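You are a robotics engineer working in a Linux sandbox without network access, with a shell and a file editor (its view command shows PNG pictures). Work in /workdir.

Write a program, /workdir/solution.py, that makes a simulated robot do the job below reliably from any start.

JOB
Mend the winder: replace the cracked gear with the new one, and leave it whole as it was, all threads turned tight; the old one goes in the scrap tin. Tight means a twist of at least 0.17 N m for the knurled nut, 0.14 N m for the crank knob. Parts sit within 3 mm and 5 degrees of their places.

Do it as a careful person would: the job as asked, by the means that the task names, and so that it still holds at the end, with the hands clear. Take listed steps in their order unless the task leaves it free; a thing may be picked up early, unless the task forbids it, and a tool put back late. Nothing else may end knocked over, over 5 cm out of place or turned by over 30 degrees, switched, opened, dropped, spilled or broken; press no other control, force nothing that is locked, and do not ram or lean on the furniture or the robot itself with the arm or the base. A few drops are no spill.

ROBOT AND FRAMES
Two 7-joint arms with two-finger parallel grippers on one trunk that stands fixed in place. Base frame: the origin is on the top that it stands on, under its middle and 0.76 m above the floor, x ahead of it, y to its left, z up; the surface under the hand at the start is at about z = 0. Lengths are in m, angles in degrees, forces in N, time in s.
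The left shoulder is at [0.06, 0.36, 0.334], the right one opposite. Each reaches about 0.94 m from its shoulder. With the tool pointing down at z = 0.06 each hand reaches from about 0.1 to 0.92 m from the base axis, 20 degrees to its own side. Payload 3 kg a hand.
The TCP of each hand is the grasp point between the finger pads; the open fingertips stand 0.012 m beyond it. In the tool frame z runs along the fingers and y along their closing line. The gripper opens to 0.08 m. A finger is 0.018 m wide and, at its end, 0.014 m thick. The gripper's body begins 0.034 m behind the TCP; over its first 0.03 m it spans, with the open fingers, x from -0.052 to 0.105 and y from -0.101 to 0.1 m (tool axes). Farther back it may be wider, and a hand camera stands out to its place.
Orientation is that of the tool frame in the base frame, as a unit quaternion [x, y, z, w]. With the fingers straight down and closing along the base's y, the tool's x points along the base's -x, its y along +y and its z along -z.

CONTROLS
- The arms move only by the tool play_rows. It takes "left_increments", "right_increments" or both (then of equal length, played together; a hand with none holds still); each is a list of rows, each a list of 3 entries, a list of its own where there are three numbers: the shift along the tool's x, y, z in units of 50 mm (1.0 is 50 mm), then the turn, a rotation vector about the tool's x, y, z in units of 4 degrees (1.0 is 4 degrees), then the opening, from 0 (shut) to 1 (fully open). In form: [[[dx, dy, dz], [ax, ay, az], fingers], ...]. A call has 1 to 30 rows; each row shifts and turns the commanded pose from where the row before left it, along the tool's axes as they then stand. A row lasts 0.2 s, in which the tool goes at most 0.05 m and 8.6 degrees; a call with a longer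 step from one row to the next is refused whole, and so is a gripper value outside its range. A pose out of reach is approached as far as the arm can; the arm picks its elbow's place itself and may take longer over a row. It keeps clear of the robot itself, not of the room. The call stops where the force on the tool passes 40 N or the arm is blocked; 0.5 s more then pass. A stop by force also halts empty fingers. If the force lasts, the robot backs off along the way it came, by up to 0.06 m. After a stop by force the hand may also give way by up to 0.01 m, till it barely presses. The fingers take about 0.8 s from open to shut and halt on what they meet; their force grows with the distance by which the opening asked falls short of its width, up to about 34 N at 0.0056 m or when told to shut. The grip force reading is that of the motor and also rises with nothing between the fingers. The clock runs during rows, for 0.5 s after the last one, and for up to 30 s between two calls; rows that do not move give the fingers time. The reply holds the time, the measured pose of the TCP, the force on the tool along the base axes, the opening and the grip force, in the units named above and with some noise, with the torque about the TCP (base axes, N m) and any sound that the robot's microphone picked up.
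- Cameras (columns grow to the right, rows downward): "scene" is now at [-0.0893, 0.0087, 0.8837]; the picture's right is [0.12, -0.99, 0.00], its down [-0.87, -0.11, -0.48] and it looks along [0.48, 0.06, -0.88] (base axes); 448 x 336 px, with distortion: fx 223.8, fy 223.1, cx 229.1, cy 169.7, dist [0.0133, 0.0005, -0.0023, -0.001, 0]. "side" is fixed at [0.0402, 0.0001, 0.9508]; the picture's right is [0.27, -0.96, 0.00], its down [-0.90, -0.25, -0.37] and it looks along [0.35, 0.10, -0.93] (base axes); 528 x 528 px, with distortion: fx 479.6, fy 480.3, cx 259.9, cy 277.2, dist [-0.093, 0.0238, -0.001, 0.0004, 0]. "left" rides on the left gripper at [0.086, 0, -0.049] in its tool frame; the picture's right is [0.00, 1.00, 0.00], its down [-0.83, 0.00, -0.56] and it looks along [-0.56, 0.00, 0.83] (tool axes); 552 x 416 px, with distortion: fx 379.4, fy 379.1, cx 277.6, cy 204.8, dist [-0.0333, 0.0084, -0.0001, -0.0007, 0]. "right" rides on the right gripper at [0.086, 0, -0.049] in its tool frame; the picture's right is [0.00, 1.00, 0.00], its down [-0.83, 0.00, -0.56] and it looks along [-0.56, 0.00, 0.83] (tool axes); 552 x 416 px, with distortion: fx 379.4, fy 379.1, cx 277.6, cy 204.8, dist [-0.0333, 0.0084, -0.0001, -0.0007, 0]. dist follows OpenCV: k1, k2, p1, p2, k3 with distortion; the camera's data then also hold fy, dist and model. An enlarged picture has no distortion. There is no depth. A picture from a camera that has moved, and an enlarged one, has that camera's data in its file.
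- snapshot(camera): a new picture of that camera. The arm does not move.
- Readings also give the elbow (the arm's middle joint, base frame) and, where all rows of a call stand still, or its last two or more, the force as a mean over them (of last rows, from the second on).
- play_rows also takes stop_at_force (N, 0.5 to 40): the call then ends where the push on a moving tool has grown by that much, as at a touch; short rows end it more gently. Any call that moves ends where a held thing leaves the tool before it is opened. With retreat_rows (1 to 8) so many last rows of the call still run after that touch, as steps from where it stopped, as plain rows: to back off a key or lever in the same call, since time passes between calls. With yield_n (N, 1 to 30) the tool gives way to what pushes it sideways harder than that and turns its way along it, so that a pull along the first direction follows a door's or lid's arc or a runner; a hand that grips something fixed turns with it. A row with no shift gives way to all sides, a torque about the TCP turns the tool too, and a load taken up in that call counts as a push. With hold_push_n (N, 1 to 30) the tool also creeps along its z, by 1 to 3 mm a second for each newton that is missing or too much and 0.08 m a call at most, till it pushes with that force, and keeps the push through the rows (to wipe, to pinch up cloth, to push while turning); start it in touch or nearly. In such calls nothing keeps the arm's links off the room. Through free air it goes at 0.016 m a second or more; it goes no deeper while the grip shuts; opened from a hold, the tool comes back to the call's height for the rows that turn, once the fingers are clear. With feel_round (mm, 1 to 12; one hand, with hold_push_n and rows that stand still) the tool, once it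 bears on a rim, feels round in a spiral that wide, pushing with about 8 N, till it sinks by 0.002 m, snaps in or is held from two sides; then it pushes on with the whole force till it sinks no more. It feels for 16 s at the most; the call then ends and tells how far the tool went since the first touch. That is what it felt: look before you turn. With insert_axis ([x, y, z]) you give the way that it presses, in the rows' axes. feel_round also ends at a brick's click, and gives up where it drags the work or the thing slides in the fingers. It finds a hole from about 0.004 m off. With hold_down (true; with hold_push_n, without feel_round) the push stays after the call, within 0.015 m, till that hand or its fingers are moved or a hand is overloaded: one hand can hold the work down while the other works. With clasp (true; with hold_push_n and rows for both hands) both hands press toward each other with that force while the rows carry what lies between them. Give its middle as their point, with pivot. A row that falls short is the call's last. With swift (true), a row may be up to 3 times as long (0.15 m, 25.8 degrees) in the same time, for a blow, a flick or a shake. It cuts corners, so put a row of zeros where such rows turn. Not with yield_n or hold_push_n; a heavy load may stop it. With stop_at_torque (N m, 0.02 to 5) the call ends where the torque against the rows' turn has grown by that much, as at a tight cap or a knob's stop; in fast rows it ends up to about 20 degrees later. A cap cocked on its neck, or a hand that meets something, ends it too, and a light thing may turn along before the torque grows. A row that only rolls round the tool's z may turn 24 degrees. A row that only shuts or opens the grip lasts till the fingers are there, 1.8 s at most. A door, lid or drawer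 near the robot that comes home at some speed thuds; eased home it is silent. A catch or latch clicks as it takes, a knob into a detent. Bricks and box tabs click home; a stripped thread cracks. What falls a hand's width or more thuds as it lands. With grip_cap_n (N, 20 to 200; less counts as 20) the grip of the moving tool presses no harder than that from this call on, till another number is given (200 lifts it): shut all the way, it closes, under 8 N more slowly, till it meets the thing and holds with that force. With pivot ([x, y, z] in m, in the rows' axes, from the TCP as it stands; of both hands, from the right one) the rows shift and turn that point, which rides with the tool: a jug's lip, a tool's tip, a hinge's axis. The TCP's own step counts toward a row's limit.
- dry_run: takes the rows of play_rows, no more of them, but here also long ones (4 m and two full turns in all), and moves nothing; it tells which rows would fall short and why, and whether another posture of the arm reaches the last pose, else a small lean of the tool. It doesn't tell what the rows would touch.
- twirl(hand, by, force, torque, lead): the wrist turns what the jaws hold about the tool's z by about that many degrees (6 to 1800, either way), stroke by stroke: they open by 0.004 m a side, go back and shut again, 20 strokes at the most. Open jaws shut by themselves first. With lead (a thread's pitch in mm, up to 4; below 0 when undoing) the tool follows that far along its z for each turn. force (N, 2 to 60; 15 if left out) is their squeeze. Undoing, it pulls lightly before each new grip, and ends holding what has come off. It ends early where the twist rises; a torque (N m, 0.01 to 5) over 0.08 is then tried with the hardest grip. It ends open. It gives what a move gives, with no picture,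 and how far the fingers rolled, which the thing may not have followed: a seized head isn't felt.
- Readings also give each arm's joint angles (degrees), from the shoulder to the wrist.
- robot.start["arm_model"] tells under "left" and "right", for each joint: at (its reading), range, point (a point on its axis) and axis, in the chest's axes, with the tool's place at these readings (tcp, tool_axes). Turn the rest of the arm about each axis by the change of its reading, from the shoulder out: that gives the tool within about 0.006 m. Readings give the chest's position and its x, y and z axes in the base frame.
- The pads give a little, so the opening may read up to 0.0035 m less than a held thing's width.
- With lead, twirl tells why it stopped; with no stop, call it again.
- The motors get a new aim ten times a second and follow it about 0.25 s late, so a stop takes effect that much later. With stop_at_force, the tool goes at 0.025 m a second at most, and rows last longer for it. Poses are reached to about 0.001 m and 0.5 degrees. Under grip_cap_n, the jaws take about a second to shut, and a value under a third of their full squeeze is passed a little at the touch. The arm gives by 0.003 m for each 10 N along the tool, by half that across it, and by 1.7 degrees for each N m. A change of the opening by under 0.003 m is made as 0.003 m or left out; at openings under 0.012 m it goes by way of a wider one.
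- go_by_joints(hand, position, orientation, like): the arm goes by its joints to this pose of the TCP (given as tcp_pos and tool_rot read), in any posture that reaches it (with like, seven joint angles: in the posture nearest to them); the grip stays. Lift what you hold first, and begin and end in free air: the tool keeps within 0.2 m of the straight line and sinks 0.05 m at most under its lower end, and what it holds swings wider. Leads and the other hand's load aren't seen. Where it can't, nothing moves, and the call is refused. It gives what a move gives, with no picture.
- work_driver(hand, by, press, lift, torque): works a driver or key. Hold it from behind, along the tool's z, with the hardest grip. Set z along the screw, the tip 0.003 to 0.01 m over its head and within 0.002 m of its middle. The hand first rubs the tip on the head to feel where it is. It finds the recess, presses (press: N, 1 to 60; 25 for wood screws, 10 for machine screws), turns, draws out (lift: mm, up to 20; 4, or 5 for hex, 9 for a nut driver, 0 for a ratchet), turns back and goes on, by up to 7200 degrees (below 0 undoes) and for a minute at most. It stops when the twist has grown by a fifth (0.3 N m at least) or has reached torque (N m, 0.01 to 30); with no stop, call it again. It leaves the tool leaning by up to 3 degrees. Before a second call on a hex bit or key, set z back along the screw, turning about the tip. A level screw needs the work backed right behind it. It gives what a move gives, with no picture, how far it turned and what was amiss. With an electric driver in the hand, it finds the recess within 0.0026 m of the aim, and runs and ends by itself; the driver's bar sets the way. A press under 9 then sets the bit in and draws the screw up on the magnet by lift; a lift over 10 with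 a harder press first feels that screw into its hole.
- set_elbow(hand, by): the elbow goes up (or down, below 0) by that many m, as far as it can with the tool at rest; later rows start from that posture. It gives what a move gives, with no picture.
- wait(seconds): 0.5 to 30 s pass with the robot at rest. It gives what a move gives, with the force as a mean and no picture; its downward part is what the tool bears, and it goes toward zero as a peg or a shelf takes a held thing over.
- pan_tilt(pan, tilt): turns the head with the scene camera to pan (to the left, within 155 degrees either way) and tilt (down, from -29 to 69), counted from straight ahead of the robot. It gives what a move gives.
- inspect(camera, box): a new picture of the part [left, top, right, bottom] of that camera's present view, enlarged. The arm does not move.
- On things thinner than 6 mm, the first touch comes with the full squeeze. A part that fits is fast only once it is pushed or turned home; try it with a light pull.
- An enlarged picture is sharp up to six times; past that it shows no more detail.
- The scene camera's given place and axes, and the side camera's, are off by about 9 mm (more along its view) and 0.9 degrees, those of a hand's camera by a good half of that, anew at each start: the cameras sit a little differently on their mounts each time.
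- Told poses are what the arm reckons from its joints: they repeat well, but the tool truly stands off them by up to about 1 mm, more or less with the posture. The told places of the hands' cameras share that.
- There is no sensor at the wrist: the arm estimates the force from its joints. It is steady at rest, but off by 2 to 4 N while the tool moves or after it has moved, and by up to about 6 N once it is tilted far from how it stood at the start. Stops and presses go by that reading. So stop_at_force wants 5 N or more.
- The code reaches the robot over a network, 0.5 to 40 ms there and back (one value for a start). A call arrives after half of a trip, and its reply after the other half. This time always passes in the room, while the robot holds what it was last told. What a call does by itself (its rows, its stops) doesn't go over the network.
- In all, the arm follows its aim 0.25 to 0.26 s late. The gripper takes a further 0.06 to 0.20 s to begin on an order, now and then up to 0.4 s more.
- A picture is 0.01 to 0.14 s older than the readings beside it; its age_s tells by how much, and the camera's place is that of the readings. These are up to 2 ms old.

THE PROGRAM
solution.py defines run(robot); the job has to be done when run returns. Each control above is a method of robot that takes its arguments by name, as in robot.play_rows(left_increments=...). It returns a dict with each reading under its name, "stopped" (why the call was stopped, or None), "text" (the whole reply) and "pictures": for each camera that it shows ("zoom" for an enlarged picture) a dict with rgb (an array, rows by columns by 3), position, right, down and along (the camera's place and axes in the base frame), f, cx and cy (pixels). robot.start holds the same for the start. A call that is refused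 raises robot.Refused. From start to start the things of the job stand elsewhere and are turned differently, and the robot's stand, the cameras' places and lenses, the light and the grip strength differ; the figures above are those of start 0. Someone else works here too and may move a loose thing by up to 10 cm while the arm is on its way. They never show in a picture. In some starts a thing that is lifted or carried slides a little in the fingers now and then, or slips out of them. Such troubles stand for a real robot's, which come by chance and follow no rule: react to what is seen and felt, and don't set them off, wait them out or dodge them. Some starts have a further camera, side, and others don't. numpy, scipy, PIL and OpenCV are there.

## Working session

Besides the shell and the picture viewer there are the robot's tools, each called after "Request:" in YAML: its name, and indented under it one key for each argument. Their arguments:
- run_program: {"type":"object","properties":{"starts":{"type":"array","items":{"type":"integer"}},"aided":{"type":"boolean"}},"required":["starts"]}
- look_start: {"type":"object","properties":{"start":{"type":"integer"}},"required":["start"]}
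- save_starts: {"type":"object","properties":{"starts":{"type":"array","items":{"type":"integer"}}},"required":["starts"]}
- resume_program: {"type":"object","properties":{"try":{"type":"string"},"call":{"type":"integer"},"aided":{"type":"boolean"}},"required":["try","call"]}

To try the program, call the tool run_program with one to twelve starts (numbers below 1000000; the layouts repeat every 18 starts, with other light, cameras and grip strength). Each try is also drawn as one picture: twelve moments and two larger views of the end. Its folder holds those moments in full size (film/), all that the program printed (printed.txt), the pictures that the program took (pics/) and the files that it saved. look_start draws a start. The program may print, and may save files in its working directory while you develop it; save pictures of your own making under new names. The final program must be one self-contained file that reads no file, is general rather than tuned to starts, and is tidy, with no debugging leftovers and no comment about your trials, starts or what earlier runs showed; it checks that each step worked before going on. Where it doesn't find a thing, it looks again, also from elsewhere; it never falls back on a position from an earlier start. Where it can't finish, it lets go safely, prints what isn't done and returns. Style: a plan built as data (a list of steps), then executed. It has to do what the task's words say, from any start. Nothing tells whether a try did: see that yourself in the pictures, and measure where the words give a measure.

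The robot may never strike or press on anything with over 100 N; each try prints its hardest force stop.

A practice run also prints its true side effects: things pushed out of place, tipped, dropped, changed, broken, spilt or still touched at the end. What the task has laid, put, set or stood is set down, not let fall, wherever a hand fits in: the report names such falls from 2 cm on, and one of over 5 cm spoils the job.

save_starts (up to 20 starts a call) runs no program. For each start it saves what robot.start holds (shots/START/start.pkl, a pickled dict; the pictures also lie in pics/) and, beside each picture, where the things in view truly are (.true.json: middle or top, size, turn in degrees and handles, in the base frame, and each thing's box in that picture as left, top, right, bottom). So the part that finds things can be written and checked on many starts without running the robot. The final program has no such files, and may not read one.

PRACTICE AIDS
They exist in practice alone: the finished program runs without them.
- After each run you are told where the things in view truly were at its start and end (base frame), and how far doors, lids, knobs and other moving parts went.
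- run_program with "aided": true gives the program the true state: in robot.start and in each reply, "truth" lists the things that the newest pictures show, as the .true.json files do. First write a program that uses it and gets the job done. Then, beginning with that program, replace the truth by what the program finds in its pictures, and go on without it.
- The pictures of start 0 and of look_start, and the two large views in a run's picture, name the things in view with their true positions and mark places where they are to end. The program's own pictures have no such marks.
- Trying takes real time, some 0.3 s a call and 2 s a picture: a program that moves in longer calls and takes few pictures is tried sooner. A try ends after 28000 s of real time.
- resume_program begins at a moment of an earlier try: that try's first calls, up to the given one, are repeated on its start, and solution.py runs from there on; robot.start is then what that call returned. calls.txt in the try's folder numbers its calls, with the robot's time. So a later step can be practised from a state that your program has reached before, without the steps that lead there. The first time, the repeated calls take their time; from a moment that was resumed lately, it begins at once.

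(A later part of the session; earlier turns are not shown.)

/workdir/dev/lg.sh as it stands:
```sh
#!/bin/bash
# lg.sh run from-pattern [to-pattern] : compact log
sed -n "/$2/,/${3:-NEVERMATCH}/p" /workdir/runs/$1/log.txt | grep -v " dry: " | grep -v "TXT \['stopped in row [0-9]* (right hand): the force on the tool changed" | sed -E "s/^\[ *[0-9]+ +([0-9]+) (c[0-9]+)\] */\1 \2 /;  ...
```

Request:
run_program:
  starts: [0,1,2,3,4,5,6,7,8,9,10,11]
  aided: true

```text
start 0: the program ran to its end; ended at 1276 s after 631 calls; force stops 0; side effects: none; picture: runs/023_start0/film.png
truly, at the start (base frame, m): large gear middle [0.355, 0.13, 0.047], turned -90.0 degrees; new gear middle [0.295, -0.07, 0.018], turned -90.0 degrees; bridge plate middle [0.355, 0.18, 0.051], turned -90.0 degrees; crank middle [0.355, 0.105, 0.081], turned -90.0 degrees; winding cone middle [0.355, 0.244, 0.105], turned -90.0 degrees; knurled nut middle [0.355, 0.312, 0.062], turned -90.0 degrees; knurled nut middle [0.355, 0.048, 0.062], turned -90.0 degrees; crank knob middle [0.355, 0.13, 0.08], turned -90.0 degrees; cracked gear middle [0.355, 0.201, 0.034], turned -90.0 degrees; scrap tin top [0.445, -0.095, 0.012], turned -90.0 degrees; clip jaw middle [0.838, 0.113, 0.346], turned to 1.9 degrees (shut -18.0, open 28.0); steel clip middle [0.847, 0.123, 0.338], turned -92.0 degrees; bottle cap middle [0.659, 0.555, 0.185], turned -78.0 degrees; winder leaflet middle [0.659, 0.078, 0.133], turned -90.0 degrees; phone charger middle [0.81, -0.154, 0.126], turned -90.0 degrees; aerial cable end middle [0.831, 0.217, 0.363]
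truly, at the end (base frame, m): large gear middle [0.353, 0.128, 0.047], turned -89.0 degrees; small gear middle [0.354, 0.242, 0.047], turned -93.0 degrees; new gear middle [0.353, 0.2, 0.034], turned -90.0 degrees; bridge plate middle [0.353, 0.178, 0.051], turned -91.0 degrees; crank middle [0.353, 0.104, 0.081], turned -89.0 degrees; winding cone middle [0.354, 0.243, 0.105], turned -93.0 degrees; knurled nut middle [0.354, 0.31, 0.062], turned -71.0 degrees; knurled nut middle [0.353, 0.046, 0.062], turned 144.0 degrees; crank knob middle [0.353, 0.128, 0.08], turned 150.0 degrees; cracked gear middle [0.445, -0.095, 0.022], turned -90.0 degrees; scrap tin top [0.445, -0.095, 0.012], turned -90.0 degrees; winder base middle [0.353, 0.178, 0.068], turned -90.0 degrees; work board middle [0.375, 0.18, 0.004], turned -90.0 degrees; scrap tin middle [0.445, -0.095, 0.019], turned -90.0 degrees; winder leaflet middle [0.659, 0.078, 0.133], turned -90.0 degrees; bottle cap middle [0.659, 0.555, 0.185], turned -78.0 degrees
truly, parts that move: clip jaw turns from -18 (shut) to 28 (open) degrees: 1.9 at the start, 1.9 to 1.9 on the way, 1.9 at the end
take off cone: dropped on purpose
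take off plate: dropped on purpose
put on left nut: dropped on purpose
the left nut holds a twist of 0.24 N m
put on right nut: dropped on purpose
put on right nut: the right nut did not come up freely
put on right nut: stopped in row 4 (right hand): the held thing left the tool; the commanded pose is now the measured one
the right nut holds a twist of 0.32 N m
put on knob: dropped on purpose
the knob holds a twist of 0.42 N m
the winder is mended

start 1: the program ran to its end; ended at 1248 s after 570 calls; force stops 0; side effects: none; picture: runs/023_start1/film.png
truly, at the start (base frame, m): large gear middle [0.305, 0.13, 0.047], turned -90.0 degrees; new gear middle [0.245, -0.07, 0.018], turned -90.0 degrees; bridge plate middle [0.305, 0.18, 0.051], turned -90.0 degrees; crank middle [0.305, 0.105, 0.081], turned -90.0 degrees; winding cone middle [0.305, 0.244, 0.105], turned -90.0 degrees; knurled nut middle [0.305, 0.312, 0.062], turned -90.0 degrees; knurled nut middle [0.305, 0.048, 0.062], turned -90.0 degrees; crank knob middle [0.305, 0.13, 0.08], turned -90.0 degrees; cracked gear middle [0.305, 0.201, 0.034], turned -90.0 degrees; scrap tin top [0.395, -0.095, 0.012], turned -90.0 degrees; adapter cord middle [0.779, -0.171, 0.23]; clip jaw middle [0.788, 0.113, 0.346], turned to 1.9 degrees (shut -18.0, open 28.0); adapter switch middle [0.771, -0.152, 0.16], slid to -0.0 (shut 0.0, open 0.002); steel clip middle [0.797, 0.123, 0.338], turned -92.0 degrees; wide cable plug middle [0.727, -0.158, 0.124], turned -90.0 degrees; phone charger middle [0.76, -0.154, 0.126], turned -90.0 degrees
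truly, at the end (base frame, m): large gear middle [0.305, 0.128, 0.047], turned -87.0 degrees; small gear middle [0.305, 0.242, 0.047], turned -90.0 degrees; new gear middle [0.305, 0.199, 0.034], turned -92.0 degrees; bridge plate middle [0.305, 0.178, 0.051], turned -90.0 degrees; crank middle [0.305, 0.103, 0.081], turned -90.0 degrees; winding cone middle [0.305, 0.242, 0.105], turned -91.0 degrees; knurled nut middle [0.305, 0.31, 0.062], turned -96.0 degrees; knurled nut middle [0.305, 0.046, 0.062], turned 133.0 degrees; crank knob middle [0.305, 0.128, 0.08], turned 105.0 degrees; cracked gear middle [0.396, -0.096, 0.022], turned -92.0 degrees; scrap tin top [0.395, -0.096, 0.012], turned -90.0 degrees; winder base middle [0.305, 0.178, 0.068], turned -90.0 degrees; work board middle [0.325, 0.179, 0.004], turned -90.0 degrees; scrap tin middle [0.395, -0.096, 0.019], turned -90.0 degrees; bottle cap middle [0.609, 0.555, 0.185], turned -78.0 degrees; winder leaflet middle [0.614, 0.162, 0.133], turned -90.0 degrees
truly, parts that move: clip jaw turns from -18 (shut) to 28 (open) degrees: 1.9 at the start, 1.9 to 1.9 on the way, 1.9 at the end; adapter switch slides from 0 (shut) to 2 (open) mm: -0 at the start, -0 to -0 on the way, -0 at the end
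take off knob: dropped on purpose
put on new gear: dropped on purpose
put on plate: the plate does not go down on the base
the left nut holds a twist of 0.26 N m
the right nut holds a twist of 0.31 N m
put on knob: dropped on purpose
the knob holds a twist of 0.22 N m
the winder is mended

start 2: the program ran to its end; ended at 910 s after 412 calls; force stops 0; side effects: none; picture: runs/023_start2/film.png
truly, at the start (base frame, m): large gear middle [0.355, 0.08, 0.047], turned -90.0 degrees; new gear middle [0.295, -0.12, 0.018], turned -90.0 degrees; bridge plate middle [0.355, 0.13, 0.051], turned -90.0 degrees; crank middle [0.355, 0.055, 0.081], turned -90.0 degrees; winding cone middle [0.355, 0.194, 0.105], turned -90.0 degrees; knurled nut middle [0.355, 0.262, 0.062], turned -90.0 degrees; knurled nut middle [0.355, -0.002, 0.062], turned -90.0 degrees; crank knob middle [0.355, 0.08, 0.08], turned -90.0 degrees; cracked gear middle [0.355, 0.151, 0.034], turned -90.0 degrees; scrap tin top [0.445, -0.145, 0.012], turned -90.0 degrees; adapter plug middle [0.827, -0.225, 0.279], turned -90.0 degrees; string loop middle [0.848, -0.067, 0.439]; adapter cord middle [0.829, -0.221, 0.23]; wide cable plug middle [0.777, -0.208, 0.124], turned -90.0 degrees; clip jaw middle [0.838, 0.063, 0.346], turned to 1.9 degrees (shut -18.0, open 28.0); adapter switch middle [0.821, -0.202, 0.16], slid to -0.0 (shut 0.0, open 0.002)
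truly, at the end (base frame, m): large gear middle [0.354, 0.08, 0.047], turned -89.0 degrees; small gear middle [0.354, 0.194, 0.047], turned -90.0 degrees; new gear middle [0.354, 0.151, 0.034], turned -90.0 degrees; bridge plate middle [0.355, 0.13, 0.051], turned -90.0 degrees; crank middle [0.502, 0.048, 0.032], turned 23.0 degrees; winding cone middle [0.485, 0.245, 0.056], turned -70.0 degrees; knurled nut middle [0.424, 0.182, 0.014], turned -125.0 degrees; knurled nut middle [0.465, -0.042, 0.014], turned -93.0 degrees; crank knob middle [0.5, -0.042, 0.018], turned -94.0 degrees; cracked gear middle [0.446, -0.145, 0.022], turned -78.0 degrees; scrap tin top [0.445, -0.145, 0.012], turned -90.0 degrees; winder base middle [0.354, 0.13, 0.068], turned -90.0 degrees; work board middle [0.375, 0.13, 0.004], turned -90.0 degrees; bottle cap middle [0.659, 0.505, 0.185], turned -78.0 degrees; winder leaflet middle [0.653, 0.072, 0.133], turned -91.0 degrees; crumpled tissue middle [0.618, 0.421, 0.008], its own corners [[0.61, 0.445, 0.0], [0.6, 0.409, 0.0], [0.625, 0.401, 0.0], [0.641, 0.437, 0.0]], 56% lying open
truly, parts that move: clip jaw turns from -18 (shut) to 28 (open) degrees: 1.9 at the start, 1.9 to 1.9 on the way, 1.9 at the end; adapter switch slides from 0 (shut) to 2 (open) mm: -0 at the start, -0 to -0 on the way, -0 at the end
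take off left nut: dropped on purpose
take off plate: dropped on purpose
scrap cracked gear: dropped on purpose
put on left nut: the hand cannot get at the left nut
put on left nut: the hand cannot get at the left nut
put on left nut: the hand cannot get at the left nut
put on left nut: the hand cannot get at the left nut
put on left nut: the hand cannot get at the left nut
put on left nut: the hand cannot get at the left nut
put on left nut: the hand cannot get at the left nut
not done: put on left nut, screw home left nut, put on right nut, screw home right nut, put on crank, put on knob, screw home knob, put on cone, turn back crank, withdraw

start 3: the program ran to its end; ended at 1238 s after 578 calls; force stops 0; side effects: none; picture: runs/023_start3/film.png
truly, at the start (base frame, m): large gear middle [0.355, 0.03, 0.047], turned -90.0 degrees; new gear middle [0.295, -0.17, 0.018], turned -90.0 degrees; bridge plate middle [0.355, 0.08, 0.051], turned -90.0 degrees; crank middle [0.355, 0.005, 0.081], turned -90.0 degrees; winding cone middle [0.355, 0.144, 0.105], turned -90.0 degrees; knurled nut middle [0.355, 0.212, 0.062], turned -90.0 degrees; knurled nut middle [0.355, -0.052, 0.062], turned -90.0 degrees; crank knob middle [0.355, 0.03, 0.08], turned -90.0 degrees; cracked gear middle [0.355, 0.101, 0.034], turned -90.0 degrees; scrap tin top [0.445, -0.195, 0.012], turned -90.0 degrees; bottle cap middle [0.659, 0.455, 0.185], turned -78.0 degrees; scrap tin middle [0.445, -0.195, 0.019], turned -90.0 degrees; wide cable plug middle [0.777, -0.258, 0.124], turned -90.0 degrees; winder leaflet middle [0.656, 0.056, 0.133], turned -89.0 degrees; adapter switch middle [0.821, -0.252, 0.16], slid to -0.0 (shut 0.0, open 0.002); string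 loop middle [0.848, -0.117, 0.439]
truly, at the end (base frame, m): large gear middle [0.354, 0.03, 0.047], turned -89.0 degrees; small gear middle [0.354, 0.144, 0.047], turned -82.0 degrees; new gear middle [0.354, 0.1, 0.034], turned -92.0 degrees; bridge plate middle [0.355, 0.081, 0.051], turned -90.0 degrees; crank middle [0.356, 0.006, 0.081], turned -88.0 degrees; winding cone middle [0.354, 0.143, 0.105], turned -82.0 degrees; knurled nut middle [0.354, 0.212, 0.062], turned -87.0 degrees; knurled nut middle [0.355, -0.052, 0.062], turned 123.0 degrees; crank knob middle [0.354, 0.03, 0.08], turned 134.0 degrees; cracked gear middle [0.445, -0.195, 0.022], turned -90.0 degrees; scrap tin top [0.445, -0.195, 0.012], turned -90.0 degrees; winder base middle [0.354, 0.08, 0.068], turned -90.0 degrees; work board middle [0.375, 0.08, 0.004], turned -90.0 degrees; scrap tin middle [0.445, -0.195, 0.019], turned -90.0 degrees; winder leaflet middle [0.656, 0.056, 0.133], turned -89.0 degrees; bottle cap middle [0.659, 0.455, 0.185], turned -78.0 degrees
truly, parts that move: adapter switch slides from 0 (shut) to 2 (open) mm: -0 at the start, -0 to -0 on the way, -0 at the end
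take off cone: dropped on purpose
scrap cracked gear: dropped on purpose
put on plate: dropped on purpose
the left nut holds a twist of 0.30 N m
the right nut holds a twist of 0.30 N m
the knob holds a twist of 0.23 N m
the winder is mended

start 4: the program ran to its end; ended at 1306 s after 570 calls; force stops 0; side effects: none; picture: runs/023_start4/film.png
truly, at the start (base frame, m): large gear middle [0.305, 0.13, 0.047], turned -90.0 degrees; new gear middle [0.245, -0.07, 0.018], turned -90.0 degrees; bridge plate middle [0.305, 0.18, 0.051], turned -90.0 degrees; crank middle [0.305, 0.105, 0.081], turned -90.0 degrees; winding cone middle [0.305, 0.244, 0.105], turned -90.0 degrees; knurled nut middle [0.305, 0.312, 0.062], turned -90.0 degrees; knurled nut middle [0.305, 0.048, 0.062], turned -90.0 degrees; crank knob middle [0.305, 0.13, 0.08], turned -90.0 degrees; cracked gear middle [0.305, 0.201, 0.034], turned -90.0 degrees; scrap tin top [0.395, -0.095, 0.012], turned -90.0 degrees; bottle cap middle [0.609, 0.555, 0.185], turned -78.0 degrees; water bottle middle [0.609, 0.555, 0.094], turned -78.0 degrees; butterfly ornament middle [0.795, 0.403, 0.295], turned -90.0 degrees; crumpled tissue middle [0.568, 0.471, 0.008], its own corners [[0.56, 0.495, 0.0], [0.55, 0.459, 0.0], [0.575, 0.451, 0.0], [0.591, 0.487, 0.0]], 56% lying open; tub lid middle [0.7, 0.63, 0.115], turned -86.0 degrees; clip jaw middle [0.788, 0.113, 0.346], turned to 1.9 degrees (shut -18.0, open 28.0)
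truly, at the end (base frame, m): large gear middle [0.305, 0.13, 0.047], turned -90.0 degrees; small gear middle [0.304, 0.244, 0.047], turned -90.0 degrees; new gear middle [0.304, 0.201, 0.034], turned -89.0 degrees; bridge plate middle [0.214, 0.18, 0.013], turned -90.0 degrees; crank middle [0.413, 0.097, 0.032], turned 179.0 degrees; winding cone middle [0.435, 0.294, 0.056], turned -70.0 degrees; knurled nut middle [0.441, 0.159, 0.014], turned -133.0 degrees; knurled nut middle [0.423, 0.008, 0.014], turned -92.0 degrees; crank knob middle [0.395, 0.065, 0.018], turned 51.0 degrees; cracked gear middle [0.397, -0.094, 0.022], turned -90.0 degrees; scrap tin top [0.395, -0.095, 0.012], turned -90.0 degrees; winder base middle [0.304, 0.18, 0.068], turned -90.0 degrees; work board middle [0.325, 0.18, 0.004], turned -90.0 degrees; bottle cap middle [0.609, 0.555, 0.185], turned -78.0 degrees; winder leaflet middle [0.627, 0.149, 0.133], turned -88.0 degrees; scrap tin middle [0.395, -0.095, 0.019], turned -90.0 degrees
truly, parts that move: clip jaw turns from -18 (shut) to 28 (open) degrees: 1.9 at the start, 1.9 to 1.9 on the way, 1.9 at the end
take off knob: dropped on purpose
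take off knob: something lies where the knob should go
take off crank: dropped on purpose
put on plate: dropped on purpose
put on plate: the hand cannot get at the plate
put on plate: the hand cannot get at the plate
put on plate: the hand cannot get at the plate
put on plate: the hand cannot get at the plate
put on plate: the hand cannot get at the plate
put on plate: the hand cannot get at the plate
not done: put on plate, put on left nut, screw home left nut, put on right nut, screw home right nut, put on crank, put on knob, screw home knob, put on cone, turn back crank, withdraw

start 5: the program ran to its end; ended at 555 s after 282 calls; force stops 0; side effects: none; picture: runs/023_start5/film.png
truly, at the start (base frame, m): large gear middle [0.355, 0.08, 0.047], turned -90.0 degrees; new gear middle [0.295, -0.12, 0.018], turned -90.0 degrees; bridge plate middle [0.355, 0.13, 0.051], turned -90.0 degrees; crank middle [0.355, 0.055, 0.081], turned -90.0 degrees; winding cone middle [0.355, 0.194, 0.105], turned -90.0 degrees; knurled nut middle [0.355, 0.262, 0.062], turned -90.0 degrees; knurled nut middle [0.355, -0.002, 0.062], turned -90.0 degrees; crank knob middle [0.355, 0.08, 0.08], turned -90.0 degrees; cracked gear middle [0.355, 0.151, 0.034], turned -90.0 degrees; scrap tin top [0.445, -0.145, 0.012], turned -90.0 degrees; bottle cap middle [0.659, 0.505, 0.185], turned -78.0 degrees; butterfly ornament middle [0.845, 0.353, 0.295], turned -90.0 degrees; water bottle middle [0.659, 0.505, 0.094], turned -78.0 degrees; aerial cable end middle [0.831, 0.167, 0.363]; scrap tin middle [0.445, -0.145, 0.019], turned -90.0 degrees; clip jaw middle [0.838, 0.063, 0.346], turned to 1.9 degrees (shut -18.0, open 28.0)
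truly, at the end (base frame, m): large gear middle [0.355, 0.08, 0.047], turned -90.0 degrees; small gear middle [0.355, 0.194, 0.047], turned -90.0 degrees; new gear middle [0.358, -0.086, 0.018], turned -89.0 degrees; bridge plate middle [0.252, 0.13, 0.013], turned -90.0 degrees; crank middle [0.502, 0.048, 0.032], turned 22.0 degrees; winding cone middle [0.485, 0.245, 0.056], turned -70.0 degrees; knurled nut middle [0.491, 0.109, 0.014], turned -126.0 degrees; knurled nut middle [0.465, -0.034, 0.014], turned -93.0 degrees; crank knob middle [0.495, -0.039, 0.018], turned -109.0 degrees; cracked gear middle [0.446, -0.145, 0.022], turned -90.0 degrees; scrap tin top [0.445, -0.145, 0.012], turned -90.0 degrees; scrap tin middle [0.445, -0.145, 0.019], turned -90.0 degrees; wrist strap middle [0.276, -0.28, 0.002]; charging cable plug middle [0.325, -0.298, 0.003], turned -54.0 degrees; winder base middle [0.355, 0.13, 0.068], turned -90.0 degrees; work board middle [0.375, 0.13, 0.004], turned -90.0 degrees
truly, parts that move: clip jaw turns from -18 (shut) to 28 (open) degrees: 1.9 at the start, 1.9 to 1.9 on the way, 1.9 at the end
take off knob: dropped on purpose
put on new gear: the fingers did not shut on the new gear
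put on new gear: the fingers did not shut on the new gear
put on new gear: the fingers did not shut on the new gear
put on new gear: the new gear is not to be seen where it should be
put on new gear: the fingers did not shut on the new gear
put on new gear: the fingers did not shut on the new gear
put on new gear: the fingers did not shut on the new gear
not done: put on new gear, put on plate, put on left nut, screw home left nut, put on right nut, screw home right nut, put on crank, put on knob, screw home knob, put on cone, turn back crank, withdraw

start 6: the program ran to its end; ended at 665 s after 590 calls; force stops 0; side effects: none; picture: runs/023_start6/film.png
truly, at the start (base frame, m): large gear middle [0.355, 0.13, 0.047], turned -90.0 degrees; new gear middle [0.295, -0.07, 0.018], turned -90.0 degrees; bridge plate middle [0.355, 0.18, 0.051], turned -90.0 degrees; crank middle [0.355, 0.105, 0.081], turned -90.0 degrees; winding cone middle [0.355, 0.244, 0.105], turned -90.0 degrees; knurled nut middle [0.355, 0.312, 0.062], turned -90.0 degrees; knurled nut middle [0.355, 0.048, 0.062], turned -90.0 degrees; crank knob middle [0.355, 0.13, 0.08], turned -90.0 degrees; cracked gear middle [0.355, 0.201, 0.034], turned -90.0 degrees; scrap tin top [0.445, -0.095, 0.012], turned -90.0 degrees; bottle cap middle [0.659, 0.555, 0.185], turned -78.0 degrees; string loop middle [0.848, -0.018, 0.439]; adapter cord middle [0.829, -0.171, 0.23]; clip jaw middle [0.838, 0.113, 0.346], turned to 1.9 degrees (shut -18.0, open 28.0); wide cable plug middle [0.777, -0.158, 0.124], turned -90.0 degrees; adapter switch middle [0.821, -0.152, 0.16], slid to -0.0 (shut 0.0, open 0.002)
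truly, at the end (base frame, m): large gear middle [0.355, 0.13, 0.047], turned -90.0 degrees; small gear middle [0.355, 0.244, 0.047], turned -90.0 degrees; new gear middle [0.295, -0.07, 0.018], turned -90.0 degrees; bridge plate middle [0.355, 0.18, 0.051], turned -90.0 degrees; crank middle [0.355, 0.105, 0.081], turned -90.0 degrees; winding cone middle [0.481, 0.29, 0.056], turned -113.0 degrees; knurled nut middle [0.355, 0.312, 0.062], turned -90.0 degrees; knurled nut middle [0.355, 0.048, 0.062], turned -90.0 degrees; crank knob middle [0.355, 0.13, 0.08], turned -90.0 degrees; cracked gear middle [0.355, 0.201, 0.034], turned -90.0 degrees; scrap tin top [0.445, -0.095, 0.012], turned -90.0 degrees; winder leaflet middle [0.652, 0.147, 0.133], turned -89.0 degrees; bottle cap middle [0.659, 0.555, 0.185], turned -78.0 degrees; winder base middle [0.355, 0.18, 0.068], turned -90.0 degrees; work board middle [0.375, 0.18, 0.004], turned -90.0 degrees; crumpled tissue middle [0.618, 0.471, 0.008], its own corners [[0.61, 0.495, 0.0], [0.6, 0.459, 0.0], [0.626, 0.451, 0.0], [0.641, 0.487, 0.0]], 56% lying open
truly, parts that move: clip jaw turns from -18 (shut) to 28 (open) degrees: 1.9 at the start, 1.9 to 1.9 on the way, 1.9 at the end; adapter switch slides from 0 (shut) to 2 (open) mm: -0 at the start, -0 to -0 on the way, -0 at the end
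take off cone: dropped on purpose
take off cone: something lies where the cone should go
take off cone: something lies where the cone should go
take off cone: something lies where the cone should go
take off cone: something lies where the cone should go
take off cone: something lies where the cone should go
take off cone: something lies where the cone should go
not done: take off cone, take off knob, take off crank, take off right nut, take off left nut, take off plate, scrap cracked gear, put on new gear, put on plate, put on left nut, screw home left nut, put on right nut, screw home right nut, put on crank, put on knob, screw home knob, put on cone, turn back crank, withdraw

start 7: the program ran to its end; ended at 839 s after 389 calls; force stops 0; side effects: none; picture: runs/023_start7/film.png
truly, at the start (base frame, m): large gear middle [0.305, 0.08, 0.047], turned -90.0 degrees; new gear middle [0.168, -0.124, 0.018], turned 7.0 degrees; bridge plate middle [0.305, 0.13, 0.051], turned -90.0 degrees; crank middle [0.305, 0.055, 0.081], turned -90.0 degrees; winding cone middle [0.305, 0.194, 0.105], turned -90.0 degrees; knurled nut middle [0.305, 0.262, 0.062], turned -90.0 degrees; knurled nut middle [0.305, -0.002, 0.062], turned -90.0 degrees; crank knob middle [0.305, 0.08, 0.08], turned -90.0 degrees; cracked gear middle [0.305, 0.151, 0.034], turned -90.0 degrees; scrap tin top [0.395, -0.145, 0.012], turned -90.0 degrees; bottle cap middle [0.609, 0.505, 0.185], turned -78.0 degrees; string loop middle [0.798, -0.067, 0.439]; adapter plug middle [0.777, -0.225, 0.279], turned -90.0 degrees; butterfly ornament middle [0.795, 0.353, 0.295], turned -90.0 degrees; adapter cord middle [0.779, -0.221, 0.23]; clip jaw middle [0.788, 0.063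, 0.346], turned to 1.9 degrees (shut -18.0, open 28.0)
truly, at the end (base frame, m): large gear middle [0.304, 0.08, 0.047], turned -89.0 degrees; small gear middle [0.303, 0.194, 0.047], turned -91.0 degrees; new gear middle [0.303, 0.15, 0.034], turned 14.0 degrees; bridge plate middle [0.205, 0.055, 0.013], turned -88.0 degrees; crank middle [0.452, 0.047, 0.032], turned 22.0 degrees; winding cone middle [0.434, 0.244, 0.056], turned -68.0 degrees; knurled nut middle [0.44, 0.109, 0.014], turned -132.0 degrees; knurled nut middle [0.414, -0.042, 0.014], turned -99.0 degrees; crank knob middle [0.392, 0.006, 0.018], turned 30.0 degrees; cracked gear middle [0.396, -0.144, 0.022], turned -90.0 degrees; scrap tin top [0.395, -0.145, 0.012], turned -90.0 degrees; winder base middle [0.303, 0.13, 0.068], turned -90.0 degrees; work board middle [0.325, 0.13, 0.004], turned -90.0 degrees; winder leaflet middle [0.612, 0.1, 0.133], turned -88.0 degrees; bottle cap middle [0.609, 0.505, 0.185], turned -78.0 degrees; scrap tin middle [0.395, -0.145, 0.019], turned -90.0 degrees
truly, parts that move: clip jaw turns from -18 (shut) to 28 (open) degrees: 1.9 at the start, 1.9 to 1.9 on the way, 1.9 at the end; adapter switch slides from 0 (shut) to 2 (open) mm: -0 at the start, -0 to -0 on the way, -0 at the end
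take off cone: dropped on purpose
take off knob: dropped on purpose
put on plate: dropped on purpose
put on plate: the hand cannot get at the plate
put on plate: the hand cannot get at the plate
put on plate: the hand cannot get at the plate
put on plate: the hand cannot get at the plate
put on plate: the hand cannot get at the plate
put on plate: the hand cannot get at the plate
not done: put on plate, put on left nut, screw home left nut, put on right nut, screw home right nut, put on crank, put on knob, screw home knob, put on cone, turn back crank, withdraw

start 8: the program ran to its end; ended at 187 s after 424 calls; force stops 0; side effects: none; picture: runs/023_start8/film.png
truly, at the start (base frame, m): large gear middle [0.305, 0.08, 0.047], turned -90.0 degrees; new gear middle [0.245, -0.12, 0.018], turned -90.0 degrees; bridge plate middle [0.305, 0.13, 0.051], turned -90.0 degrees; crank middle [0.305, 0.055, 0.081], turned -90.0 degrees; winding cone middle [0.305, 0.194, 0.105], turned -90.0 degrees; knurled nut middle [0.305, 0.262, 0.062], turned -90.0 degrees; knurled nut middle [0.305, -0.002, 0.062], turned -90.0 degrees; crank knob middle [0.305, 0.08, 0.08], turned -90.0 degrees; cracked gear middle [0.305, 0.151, 0.034], turned -90.0 degrees; scrap tin top [0.395, -0.145, 0.012], turned -90.0 degrees; clip jaw middle [0.788, 0.063, 0.346], turned to 1.9 degrees (shut -18.0, open 28.0); adapter cord middle [0.779, -0.221, 0.23]; wide cable plug middle [0.727, -0.208, 0.124], turned -90.0 degrees; adapter switch middle [0.771, -0.202, 0.16], slid to -0.0 (shut 0.0, open 0.002); winder leaflet middle [0.614, 0.081, 0.133], turned -91.0 degrees; phone charger middle [0.76, -0.204, 0.126], turned -90.0 degrees
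truly, at the end (base frame, m): large gear middle [0.305, 0.08, 0.047], turned -90.0 degrees; small gear middle [0.305, 0.194, 0.047], turned -90.0 degrees; new gear middle [0.245, -0.12, 0.018], turned -90.0 degrees; bridge plate middle [0.305, 0.13, 0.051], turned -90.0 degrees; crank middle [0.305, 0.055, 0.081], turned -90.0 degrees; winding cone middle [0.444, 0.261, 0.056], turned 65.0 degrees; knurled nut middle [0.305, 0.262, 0.062], turned -90.0 degrees; knurled nut middle [0.305, -0.002, 0.062], turned -90.0 degrees; crank knob middle [0.305, 0.08, 0.08], turned -90.0 degrees; cracked gear middle [0.305, 0.151, 0.034], turned -90.0 degrees; scrap tin top [0.395, -0.145, 0.012], turned -90.0 degrees; winder leaflet middle [0.614, 0.081, 0.133], turned -91.0 degrees; bottle cap middle [0.609, 0.505, 0.185], turned -78.0 degrees; winder base middle [0.305, 0.13, 0.068], turned -90.0 degrees; work board middle [0.325, 0.13, 0.004], turned -90.0 degrees; crumpled tissue middle [0.568, 0.421, 0.008], its own corners [[0.56, 0.445, 0.0], [0.55, 0.409, 0.0], [0.575, 0.401, 0.0], [0.591, 0.437, 0.0]], 56% lying open
truly, parts that move: clip jaw turns from -18 (shut) to 28 (open) degrees: 1.9 at the start, 1.9 to 1.9 on the way, 1.9 at the end; adapter switch slides from 0 (shut) to 2 (open) mm: -0 at the start, -0 to -0 on the way, -0 at the end
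take off cone: dropped on purpose
take off cone: something lies where the cone should go
take off cone: something lies where the cone should go
take off cone: something lies where the cone should go
take off cone: something lies where the cone should go
take off cone: something lies where the cone should go
take off cone: something lies where the cone should go
not done: take off cone, take off knob, take off crank, take off right nut, take off left nut, take off plate, scrap cracked gear, put on new gear, put on plate, put on left nut, screw home left nut, put on right nut, screw home right nut, put on crank, put on knob, screw home knob, put on cone, turn back crank, withdraw

start 9: the program ran to its end; ended at 289 s after 125 calls; force stops 0; side effects: none; picture: runs/023_start9/film.png
truly, at the start (base frame, m): large gear middle [0.355, 0.13, 0.047], turned -90.0 degrees; new gear middle [0.295, -0.07, 0.018], turned -90.0 degrees; bridge plate middle [0.355, 0.18, 0.051], turned -90.0 degrees; crank middle [0.355, 0.105, 0.081], turned -90.0 degrees; winding cone middle [0.355, 0.244, 0.105], turned -90.0 degrees; knurled nut middle [0.355, 0.312, 0.062], turned -90.0 degrees; knurled nut middle [0.355, 0.048, 0.062], turned -90.0 degrees; crank knob middle [0.355, 0.13, 0.08], turned -90.0 degrees; cracked gear middle [0.355, 0.201, 0.034], turned -90.0 degrees; scrap tin top [0.445, -0.095, 0.012], turned -90.0 degrees; clip jaw middle [0.838, 0.113, 0.346], turned to 1.9 degrees (shut -18.0, open 28.0); winder leaflet middle [0.654, 0.131, 0.133], turned -90.0 degrees; wide cable plug middle [0.777, -0.158, 0.124], turned -90.0 degrees; adapter switch middle [0.821, -0.152, 0.16], slid to -0.0 (shut 0.0, open 0.002); phone charger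 middle [0.81, -0.154, 0.126], turned -90.0 degrees; aerial cable end middle [0.831, 0.217, 0.363]
truly, at the end (base frame, m): large gear middle [0.355, 0.13, 0.047], turned -90.0 degrees; small gear middle [0.355, 0.244, 0.047], turned -90.0 degrees; new gear middle [0.295, -0.07, 0.018], turned -90.0 degrees; bridge plate middle [0.355, 0.18, 0.051], turned -90.0 degrees; crank middle [0.355, 0.105, 0.081], turned -90.0 degrees; winding cone middle [0.495, 0.182, 0.038], turned 53.0 degrees; knurled nut middle [0.355, 0.312, 0.062], turned -90.0 degrees; knurled nut middle [0.355, 0.048, 0.062], turned -90.0 degrees; crank knob middle [0.355, 0.13, 0.08], turned -90.0 degrees; cracked gear middle [0.355, 0.201, 0.034], turned -90.0 degrees; scrap tin top [0.445, -0.095, 0.012], turned -90.0 degrees; winder leaflet middle [0.654, 0.131, 0.133], turned -90.0 degrees; winder base middle [0.355, 0.18, 0.068], turned -90.0 degrees; work board middle [0.375, 0.18, 0.004], turned -90.0 degrees; aerial cable end middle [0.831, 0.217, 0.363]; clip jaw middle [0.838, 0.113, 0.346], turned to 1.9 degrees (shut -18.0, open 28.0)
truly, parts that move: clip jaw turns from -18 (shut) to 28 (open) degrees: 1.9 at the start, 1.9 to 1.9 on the way, 1.9 at the end; adapter switch slides from 0 (shut) to 2 (open) mm: -0 at the start, -0 to -0 on the way, -0 at the end
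take off cone: dropped on purpose
take off cone: the hand cannot get at the cone
take off cone: the hand cannot get at the cone
take off cone: the hand cannot get at the cone
take off cone: the hand cannot get at the cone
take off cone: the hand cannot get at the cone
take off cone: the hand cannot get at the cone
not done: take off cone, take off knob, take off crank, take off right nut, take off left nut, take off plate, scrap cracked gear, put on new gear, put on plate, put on left nut, screw home left nut, put on right nut, screw home right nut, put on crank, put on knob, screw home knob, put on cone, turn back crank, withdraw

start 10: the program ran to its end; ended at 551 s after 212 calls; force stops 0; side effects: none; picture: runs/023_start10/film.png
truly, at the start (base frame, m): large gear middle [0.355, 0.13, 0.047], turned -90.0 degrees; new gear middle [0.295, -0.07, 0.018], turned -90.0 degrees; bridge plate middle [0.355, 0.18, 0.051], turned -90.0 degrees; crank middle [0.355, 0.105, 0.081], turned -90.0 degrees; winding cone middle [0.355, 0.244, 0.105], turned -90.0 degrees; knurled nut middle [0.355, 0.312, 0.062], turned -90.0 degrees; knurled nut middle [0.355, 0.048, 0.062], turned -90.0 degrees; crank knob middle [0.355, 0.13, 0.08], turned -90.0 degrees; cracked gear middle [0.355, 0.201, 0.034], turned -90.0 degrees; scrap tin top [0.445, -0.095, 0.012], turned -90.0 degrees; bottle cap middle [0.659, 0.555, 0.185], turned -78.0 degrees; water bottle middle [0.659, 0.555, 0.094], turned -78.0 degrees; crumpled tissue middle [0.618, 0.471, 0.008], its own corners [[0.61, 0.495, 0.0], [0.6, 0.459, 0.0], [0.626, 0.451, 0.0], [0.641, 0.487, 0.0]], 56% lying open; butterfly ornament middle [0.845, 0.403, 0.295], turned -90.0 degrees;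 scrap tin middle [0.445, -0.095, 0.019], turned -90.0 degrees; string loop middle [0.848, -0.018, 0.439]
truly, at the end (base frame, m): large gear middle [0.354, 0.13, 0.047], turned -89.0 degrees; small gear middle [0.355, 0.244, 0.047], turned -98.0 degrees; new gear middle [0.295, -0.07, 0.018], turned -90.0 degrees; bridge plate middle [0.355, 0.18, 0.051], turned -90.0 degrees; crank middle [0.449, 0.07, 0.02], turned -157.0 degrees; winding cone middle [0.484, 0.295, 0.056], turned -78.0 degrees; knurled nut middle [0.355, 0.312, 0.062], turned -90.0 degrees; knurled nut middle [0.355, 0.048, 0.062], turned -90.0 degrees; crank knob middle [0.5, 0.007, 0.018], turned -105.0 degrees; cracked gear middle [0.354, 0.201, 0.034], turned -89.0 degrees; scrap tin top [0.445, -0.095, 0.012], turned -90.0 degrees; winder leaflet middle [0.666, 0.127, 0.133], turned -90.0 degrees; winder base middle [0.355, 0.18, 0.068], turned -90.0 degrees; work board middle [0.375, 0.18, 0.004], turned -90.0 degrees; scrap tin middle [0.445, -0.095, 0.019], turned -90.0 degrees; bottle cap middle [0.659, 0.555, 0.185], turned -78.0 degrees
truly, parts that move: clip jaw turns from -18 (shut) to 28 (open) degrees: 1.9 at the start, 1.9 to 1.9 on the way, 1.9 at the end
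take off cone: dropped on purpose
take off crank: dropped on purpose
take off crank: the hand cannot get at the crank
take off crank: the hand cannot get at the crank
take off crank: the hand cannot get at the crank
take off crank: the hand cannot get at the crank
take off crank: the hand cannot get at the crank
take off crank: the hand cannot get at the crank
not done: take off crank, take off right nut, take off left nut, take off plate, scrap cracked gear, put on new gear, put on plate, put on left nut, screw home left nut, put on right nut, screw home right nut, put on crank, put on knob, screw home knob, put on cone, turn back crank, withdraw

start 11: the program ran to its end; ended at 518 s after 245 calls; force stops 0; side effects: none; picture: runs/023_start11/film.png
truly, at the start (base frame, m): large gear middle [0.305, 0.08, 0.047], turned -90.0 degrees; new gear middle [0.245, -0.12, 0.018], turned -90.0 degrees; bridge plate middle [0.305, 0.13, 0.051], turned -90.0 degrees; crank middle [0.305, 0.055, 0.081], turned -90.0 degrees; winding cone middle [0.305, 0.194, 0.105], turned -90.0 degrees; knurled nut middle [0.305, 0.262, 0.062], turned -90.0 degrees; knurled nut middle [0.305, -0.002, 0.062], turned -90.0 degrees; crank knob middle [0.305, 0.08, 0.08], turned -90.0 degrees; cracked gear middle [0.305, 0.151, 0.034], turned -90.0 degrees; scrap tin top [0.395, -0.145, 0.012], turned -90.0 degrees; adapter plug middle [0.777, -0.225, 0.279], turned -90.0 degrees; string loop middle [0.798, -0.067, 0.439]; adapter cord middle [0.779, -0.221, 0.23]; adapter switch middle [0.771, -0.202, 0.16], slid to -0.0 (shut 0.0, open 0.002); clip jaw middle [0.788, 0.063, 0.346], turned to 1.9 degrees (shut -18.0, open 28.0); steel clip middle [0.796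, 0.073, 0.338], turned -92.0 degrees
truly, at the end (base frame, m): large gear middle [0.304, 0.08, 0.047], turned -90.0 degrees; small gear middle [0.305, 0.194, 0.047], turned -90.0 degrees; new gear middle [0.245, -0.12, 0.018], turned -90.0 degrees; bridge plate middle [0.305, 0.13, 0.051], turned -90.0 degrees; crank middle [0.42, 0.01, 0.032], turned -93.0 degrees; winding cone middle [0.434, 0.245, 0.056], turned -74.0 degrees; knurled nut middle [0.305, 0.262, 0.062], turned -90.0 degrees; knurled nut middle [0.497, -0.079, 0.012], turned -2.0 degrees; crank knob middle [0.451, -0.042, 0.018], turned 30.0 degrees; cracked gear middle [0.305, 0.151, 0.034], turned -90.0 degrees; scrap tin top [0.395, -0.145, 0.012], turned -90.0 degrees; scrap tin middle [0.395, -0.145, 0.019], turned -90.0 degrees; winder base middle [0.305, 0.13, 0.068], turned -90.0 degrees; work board middle [0.325, 0.13, 0.004], turned -90.0 degrees; wrist strap middle [0.226, -0.28, 0.002]; charging cable plug middle [0.275, -0.298, 0.003], turned -54.0 degrees
truly, parts that move: adapter switch slides from 0 (shut) to 2 (open) mm: -0 at the start, -0 to -0 on the way, -0 at the end; clip jaw turns from -18 (shut) to 28 (open) degrees: 1.9 at the start, 1.9 to 1.9 on the way, 1.9 at the end
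take off crank: dropped on purpose
take off right nut: dropped on purpose
take off right nut: the hand cannot get at the right nut
take off right nut: the fingers did not shut on the right nut
take off right nut: the fingers did not shut on the right nut
take off right nut: the fingers did not shut on the right nut
take off right nut: the fingers did not shut on the right nut
take off right nut: the fingers did not shut on the right nut
not done: take off right nut, take off left nut, take off plate, scrap cracked gear, put on new gear, put on plate, put on left nut, screw home left nut, put on right nut, screw home right nut, put on crank, put on knob, screw home knob, put on cone, turn back crank, withdraw
```

```bash
cd /workdir; W=230 dev/lg.sh 023_start5 "STEP 12" | head -24; grep "new_gear" runs/023_start5/log.txt | head -3 | cut -c1-260; grep -h "TRUE" runs/023_start5/log.txt | grep -c gear
```

```text
424 c206 === STEP 12 put on new gear
429 c208 play 15 at [353.2 151.1 103.4 89.8 0.1] e [-1.3 0.1 0.2 0.2 0.1] F [-0.7 1.4 -1.8] Mz 0.26 op 0.0799 0.1 J [79. -19. -40.]
429 c209 042_idler_pin OK sup [0.88, 0.92] [354.5 151. 24.8] y-0.4 d [-0. 0. 0.1] y0.0 base d [-0.2 0. 0.] y0.0
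433 c212 play 14 at [284.4 -108.5 87.2 89.8 -0.2] e [-0.2 -0.1 -0.1 0.2 -0.2] F [-0.7 -0.4 -1.8] Mz 0.19 op 0.0315 0.0 J [73. -26. -40.]
433 c213 043_new_gear OK sup [0.65] [278.6 -103. 8.8] y-5.0 d [-6.4 4.8 0.] y0.0 base d [-0. 0. 0.] y0.0 TRUE [0.356, -0.084, 0.018] y-89.0 t0 [0.008, 0.029]
438 c215 play 15 sf8 at [278.8 -103.8 27.6 89.8 -0.2] e [0.2 -0.8 0.3 0.2 -0.2] F [0.5 -0.2 0.3] Mz 0.03 op 0.0315 0.1 J [65. -7. -64.]
439 c216 play 1 cap200 at [278.8 -103.9 27.6 89.8 -0.2] e [0.2 -0.9 0.3 0.2 -0.2] F [0.4 -0.1 0.4] Mz 0.02 op 0.0 24.9 J [65. -7. -64.]
439 c216 PRINT put on new gear: the fingers did not shut on the new gear
442 c217 play 13 sf15 at [279.1 -103.2 87.7 89.8 -0.2] e [0.5 -0.2 0.4 0.2 -0.2] F [-0.6 0.3 -3.5] Mz 0.03 op 0.008 0.1 J [79. -31. -38.]
446 c219 play 14 at [355. 151. 102. 89.6 0.4] e [0.5 -0.1 -1.3 -0. 0.4] F [-0.3 -1.6 -1.7] Mz 0.03 op 0.0799 0.0 J [83. -23. -41.]
446 c220 044_idler_pin OK sup [0.87, 0.93] [354.9 151. 24.8] y-0.5 d [0.4 -0. 0.] y-0.1 base d [0.3 -0. -0.] y-0.1
450 c223 play 14 at [278.1 -102.7 87.4 89.7 -0.1] e [-0.5 0.3 0.1 0.1 -0.1] F [-0.5 1.8 -1.2] Mz 0.12 op 0.0309 0.0 J [78. -30. -38.]
450 c224 045_new_gear OK sup [0.66] [272.4 -97.6 8.8] y2.5 d [-6.7 4.8 0.] y7.6 base d [-0. 0. 0.] y0.0 TRUE [0.356, -0.084, 0.018] y-89.0 t0 [0.008, 0.029]
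455 c226 play 15 sf8 at [272.1 -97.7 27.1 89.6 -0.1] e [-0.3 -0.1 -0.2 0.1 -0.1] F [-1. -1. -0.4] Mz 0.21 op 0.0309 0.1 J [70. -9. -66.]
456 c227 play 1 cap200 at [272.1 -97.7 27.1 89.6 -0.1] e [-0.3 -0.1 -0.2 0.1 -0.1] F [-0.9 -1. -0.3] Mz 0.2 op 0.0 28.6 J [70. -9. -66.]
456 c227 PRINT put on new gear: the fingers did not shut on the new gear
459 c228 play 13 sf15 at [272.7 -97.9 86.8 89.7 0.] e [0.3 -0.3 -0.5 0.1 0.] F [0. -0.5 -2.] Mz 0.16 op 0.008 0.0 J [85. -35. -36.]
462 c230 play 13 at [355.8 151.1 102.7 89.4 0.1] e [0.9 0.1 -0.6 -0.2 0.1] F [-1.7 -0.6 -1.3] Mz 0.19 op 0.0799 0.1 J [86. -26. -43.]
462 c231 046_idler_pin OK sup [0.88, 0.92] [354.5 151.1 24.8] y-0.4 d [-0.4 0.1 0.] y0.1 base d [-0.4 0.2 0.] y0.1
467 c234 play 14 at [272.6 -97.5 87.1 89.4 -0.] e [0.3 0.1 -0.2 -0.2 -0.] F [-0.6 0.4 -1.1] Mz 0.05 op 0.0314 0.1 J [88. -38. -35.]
467 c235 047_new_gear OK sup [0.63] [275.3 -92.2 8.8] y10.3 d [3.2 5.3 0.] y7.8 base d [0. 0. 0.] y-0.0 TRUE [0.356, -0.084, 0.018] y-89.0 t0 [0.008, 0.029]
471 c237 play 15 sf8 at [275.3 -92.5 28. 89.4 -0.] e [-0. -0.3 0.7 -0.3 -0.] F [-2.3 -0.4 -1.4] Mz 0.31 op 0.0314 0.0 J [76. -14. -68.]
472 c238 play 1 cap200 at [275.3 -92.5 27.9 89.4 -0.] e [-0. -0.3 0.6 -0.3 -0.] F [-2.1 -0.5 -1.4] Mz 0.3 op 0.0 26.4 J [76. -14. -68.]
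472 c238 PRINT put on new gear: the fingers did not shut on the new gear
[ 105   50 c38] 012_scan_new_gear [('[ 294.  -120.4    8.8] y0.0 l0.0', 0.42), ('[ 300.2 -120.4    8.8] y17.1 l0.0', 0.33), ('[ 281.7 -135.8    8.8] y0.0 l0.0', 0.28), ('[ 312.5 -142.     8.8] y0.0 l0.0', 0.27)]  6.4s
[ 116   54 c41] 013_new_gear OK sup [0.63] [ 284.6 -108.4    8.8] y-5.1 l0.0 d [-9.5 12.   0. ] y-5.1 l0.0 base d [0. 0. 0.] y-0.0 TRUE [0.35, -0.088, 0.018] y-89.0 t0 [0.008, 0.029] 6.5s
[ 949  433 c213] 043_new_gear OK sup [0.65] [ 278.6 -103.     8.8] y-5.0 l0.0 d [-6.4  4.8  0. ] y0.0 l0.0 base d [-0.  0.  0.] y0.0 TRUE [0.356, -0.084, 0.018] y-89.0 t0 [0.008, 0.029] 3.0s
13
```

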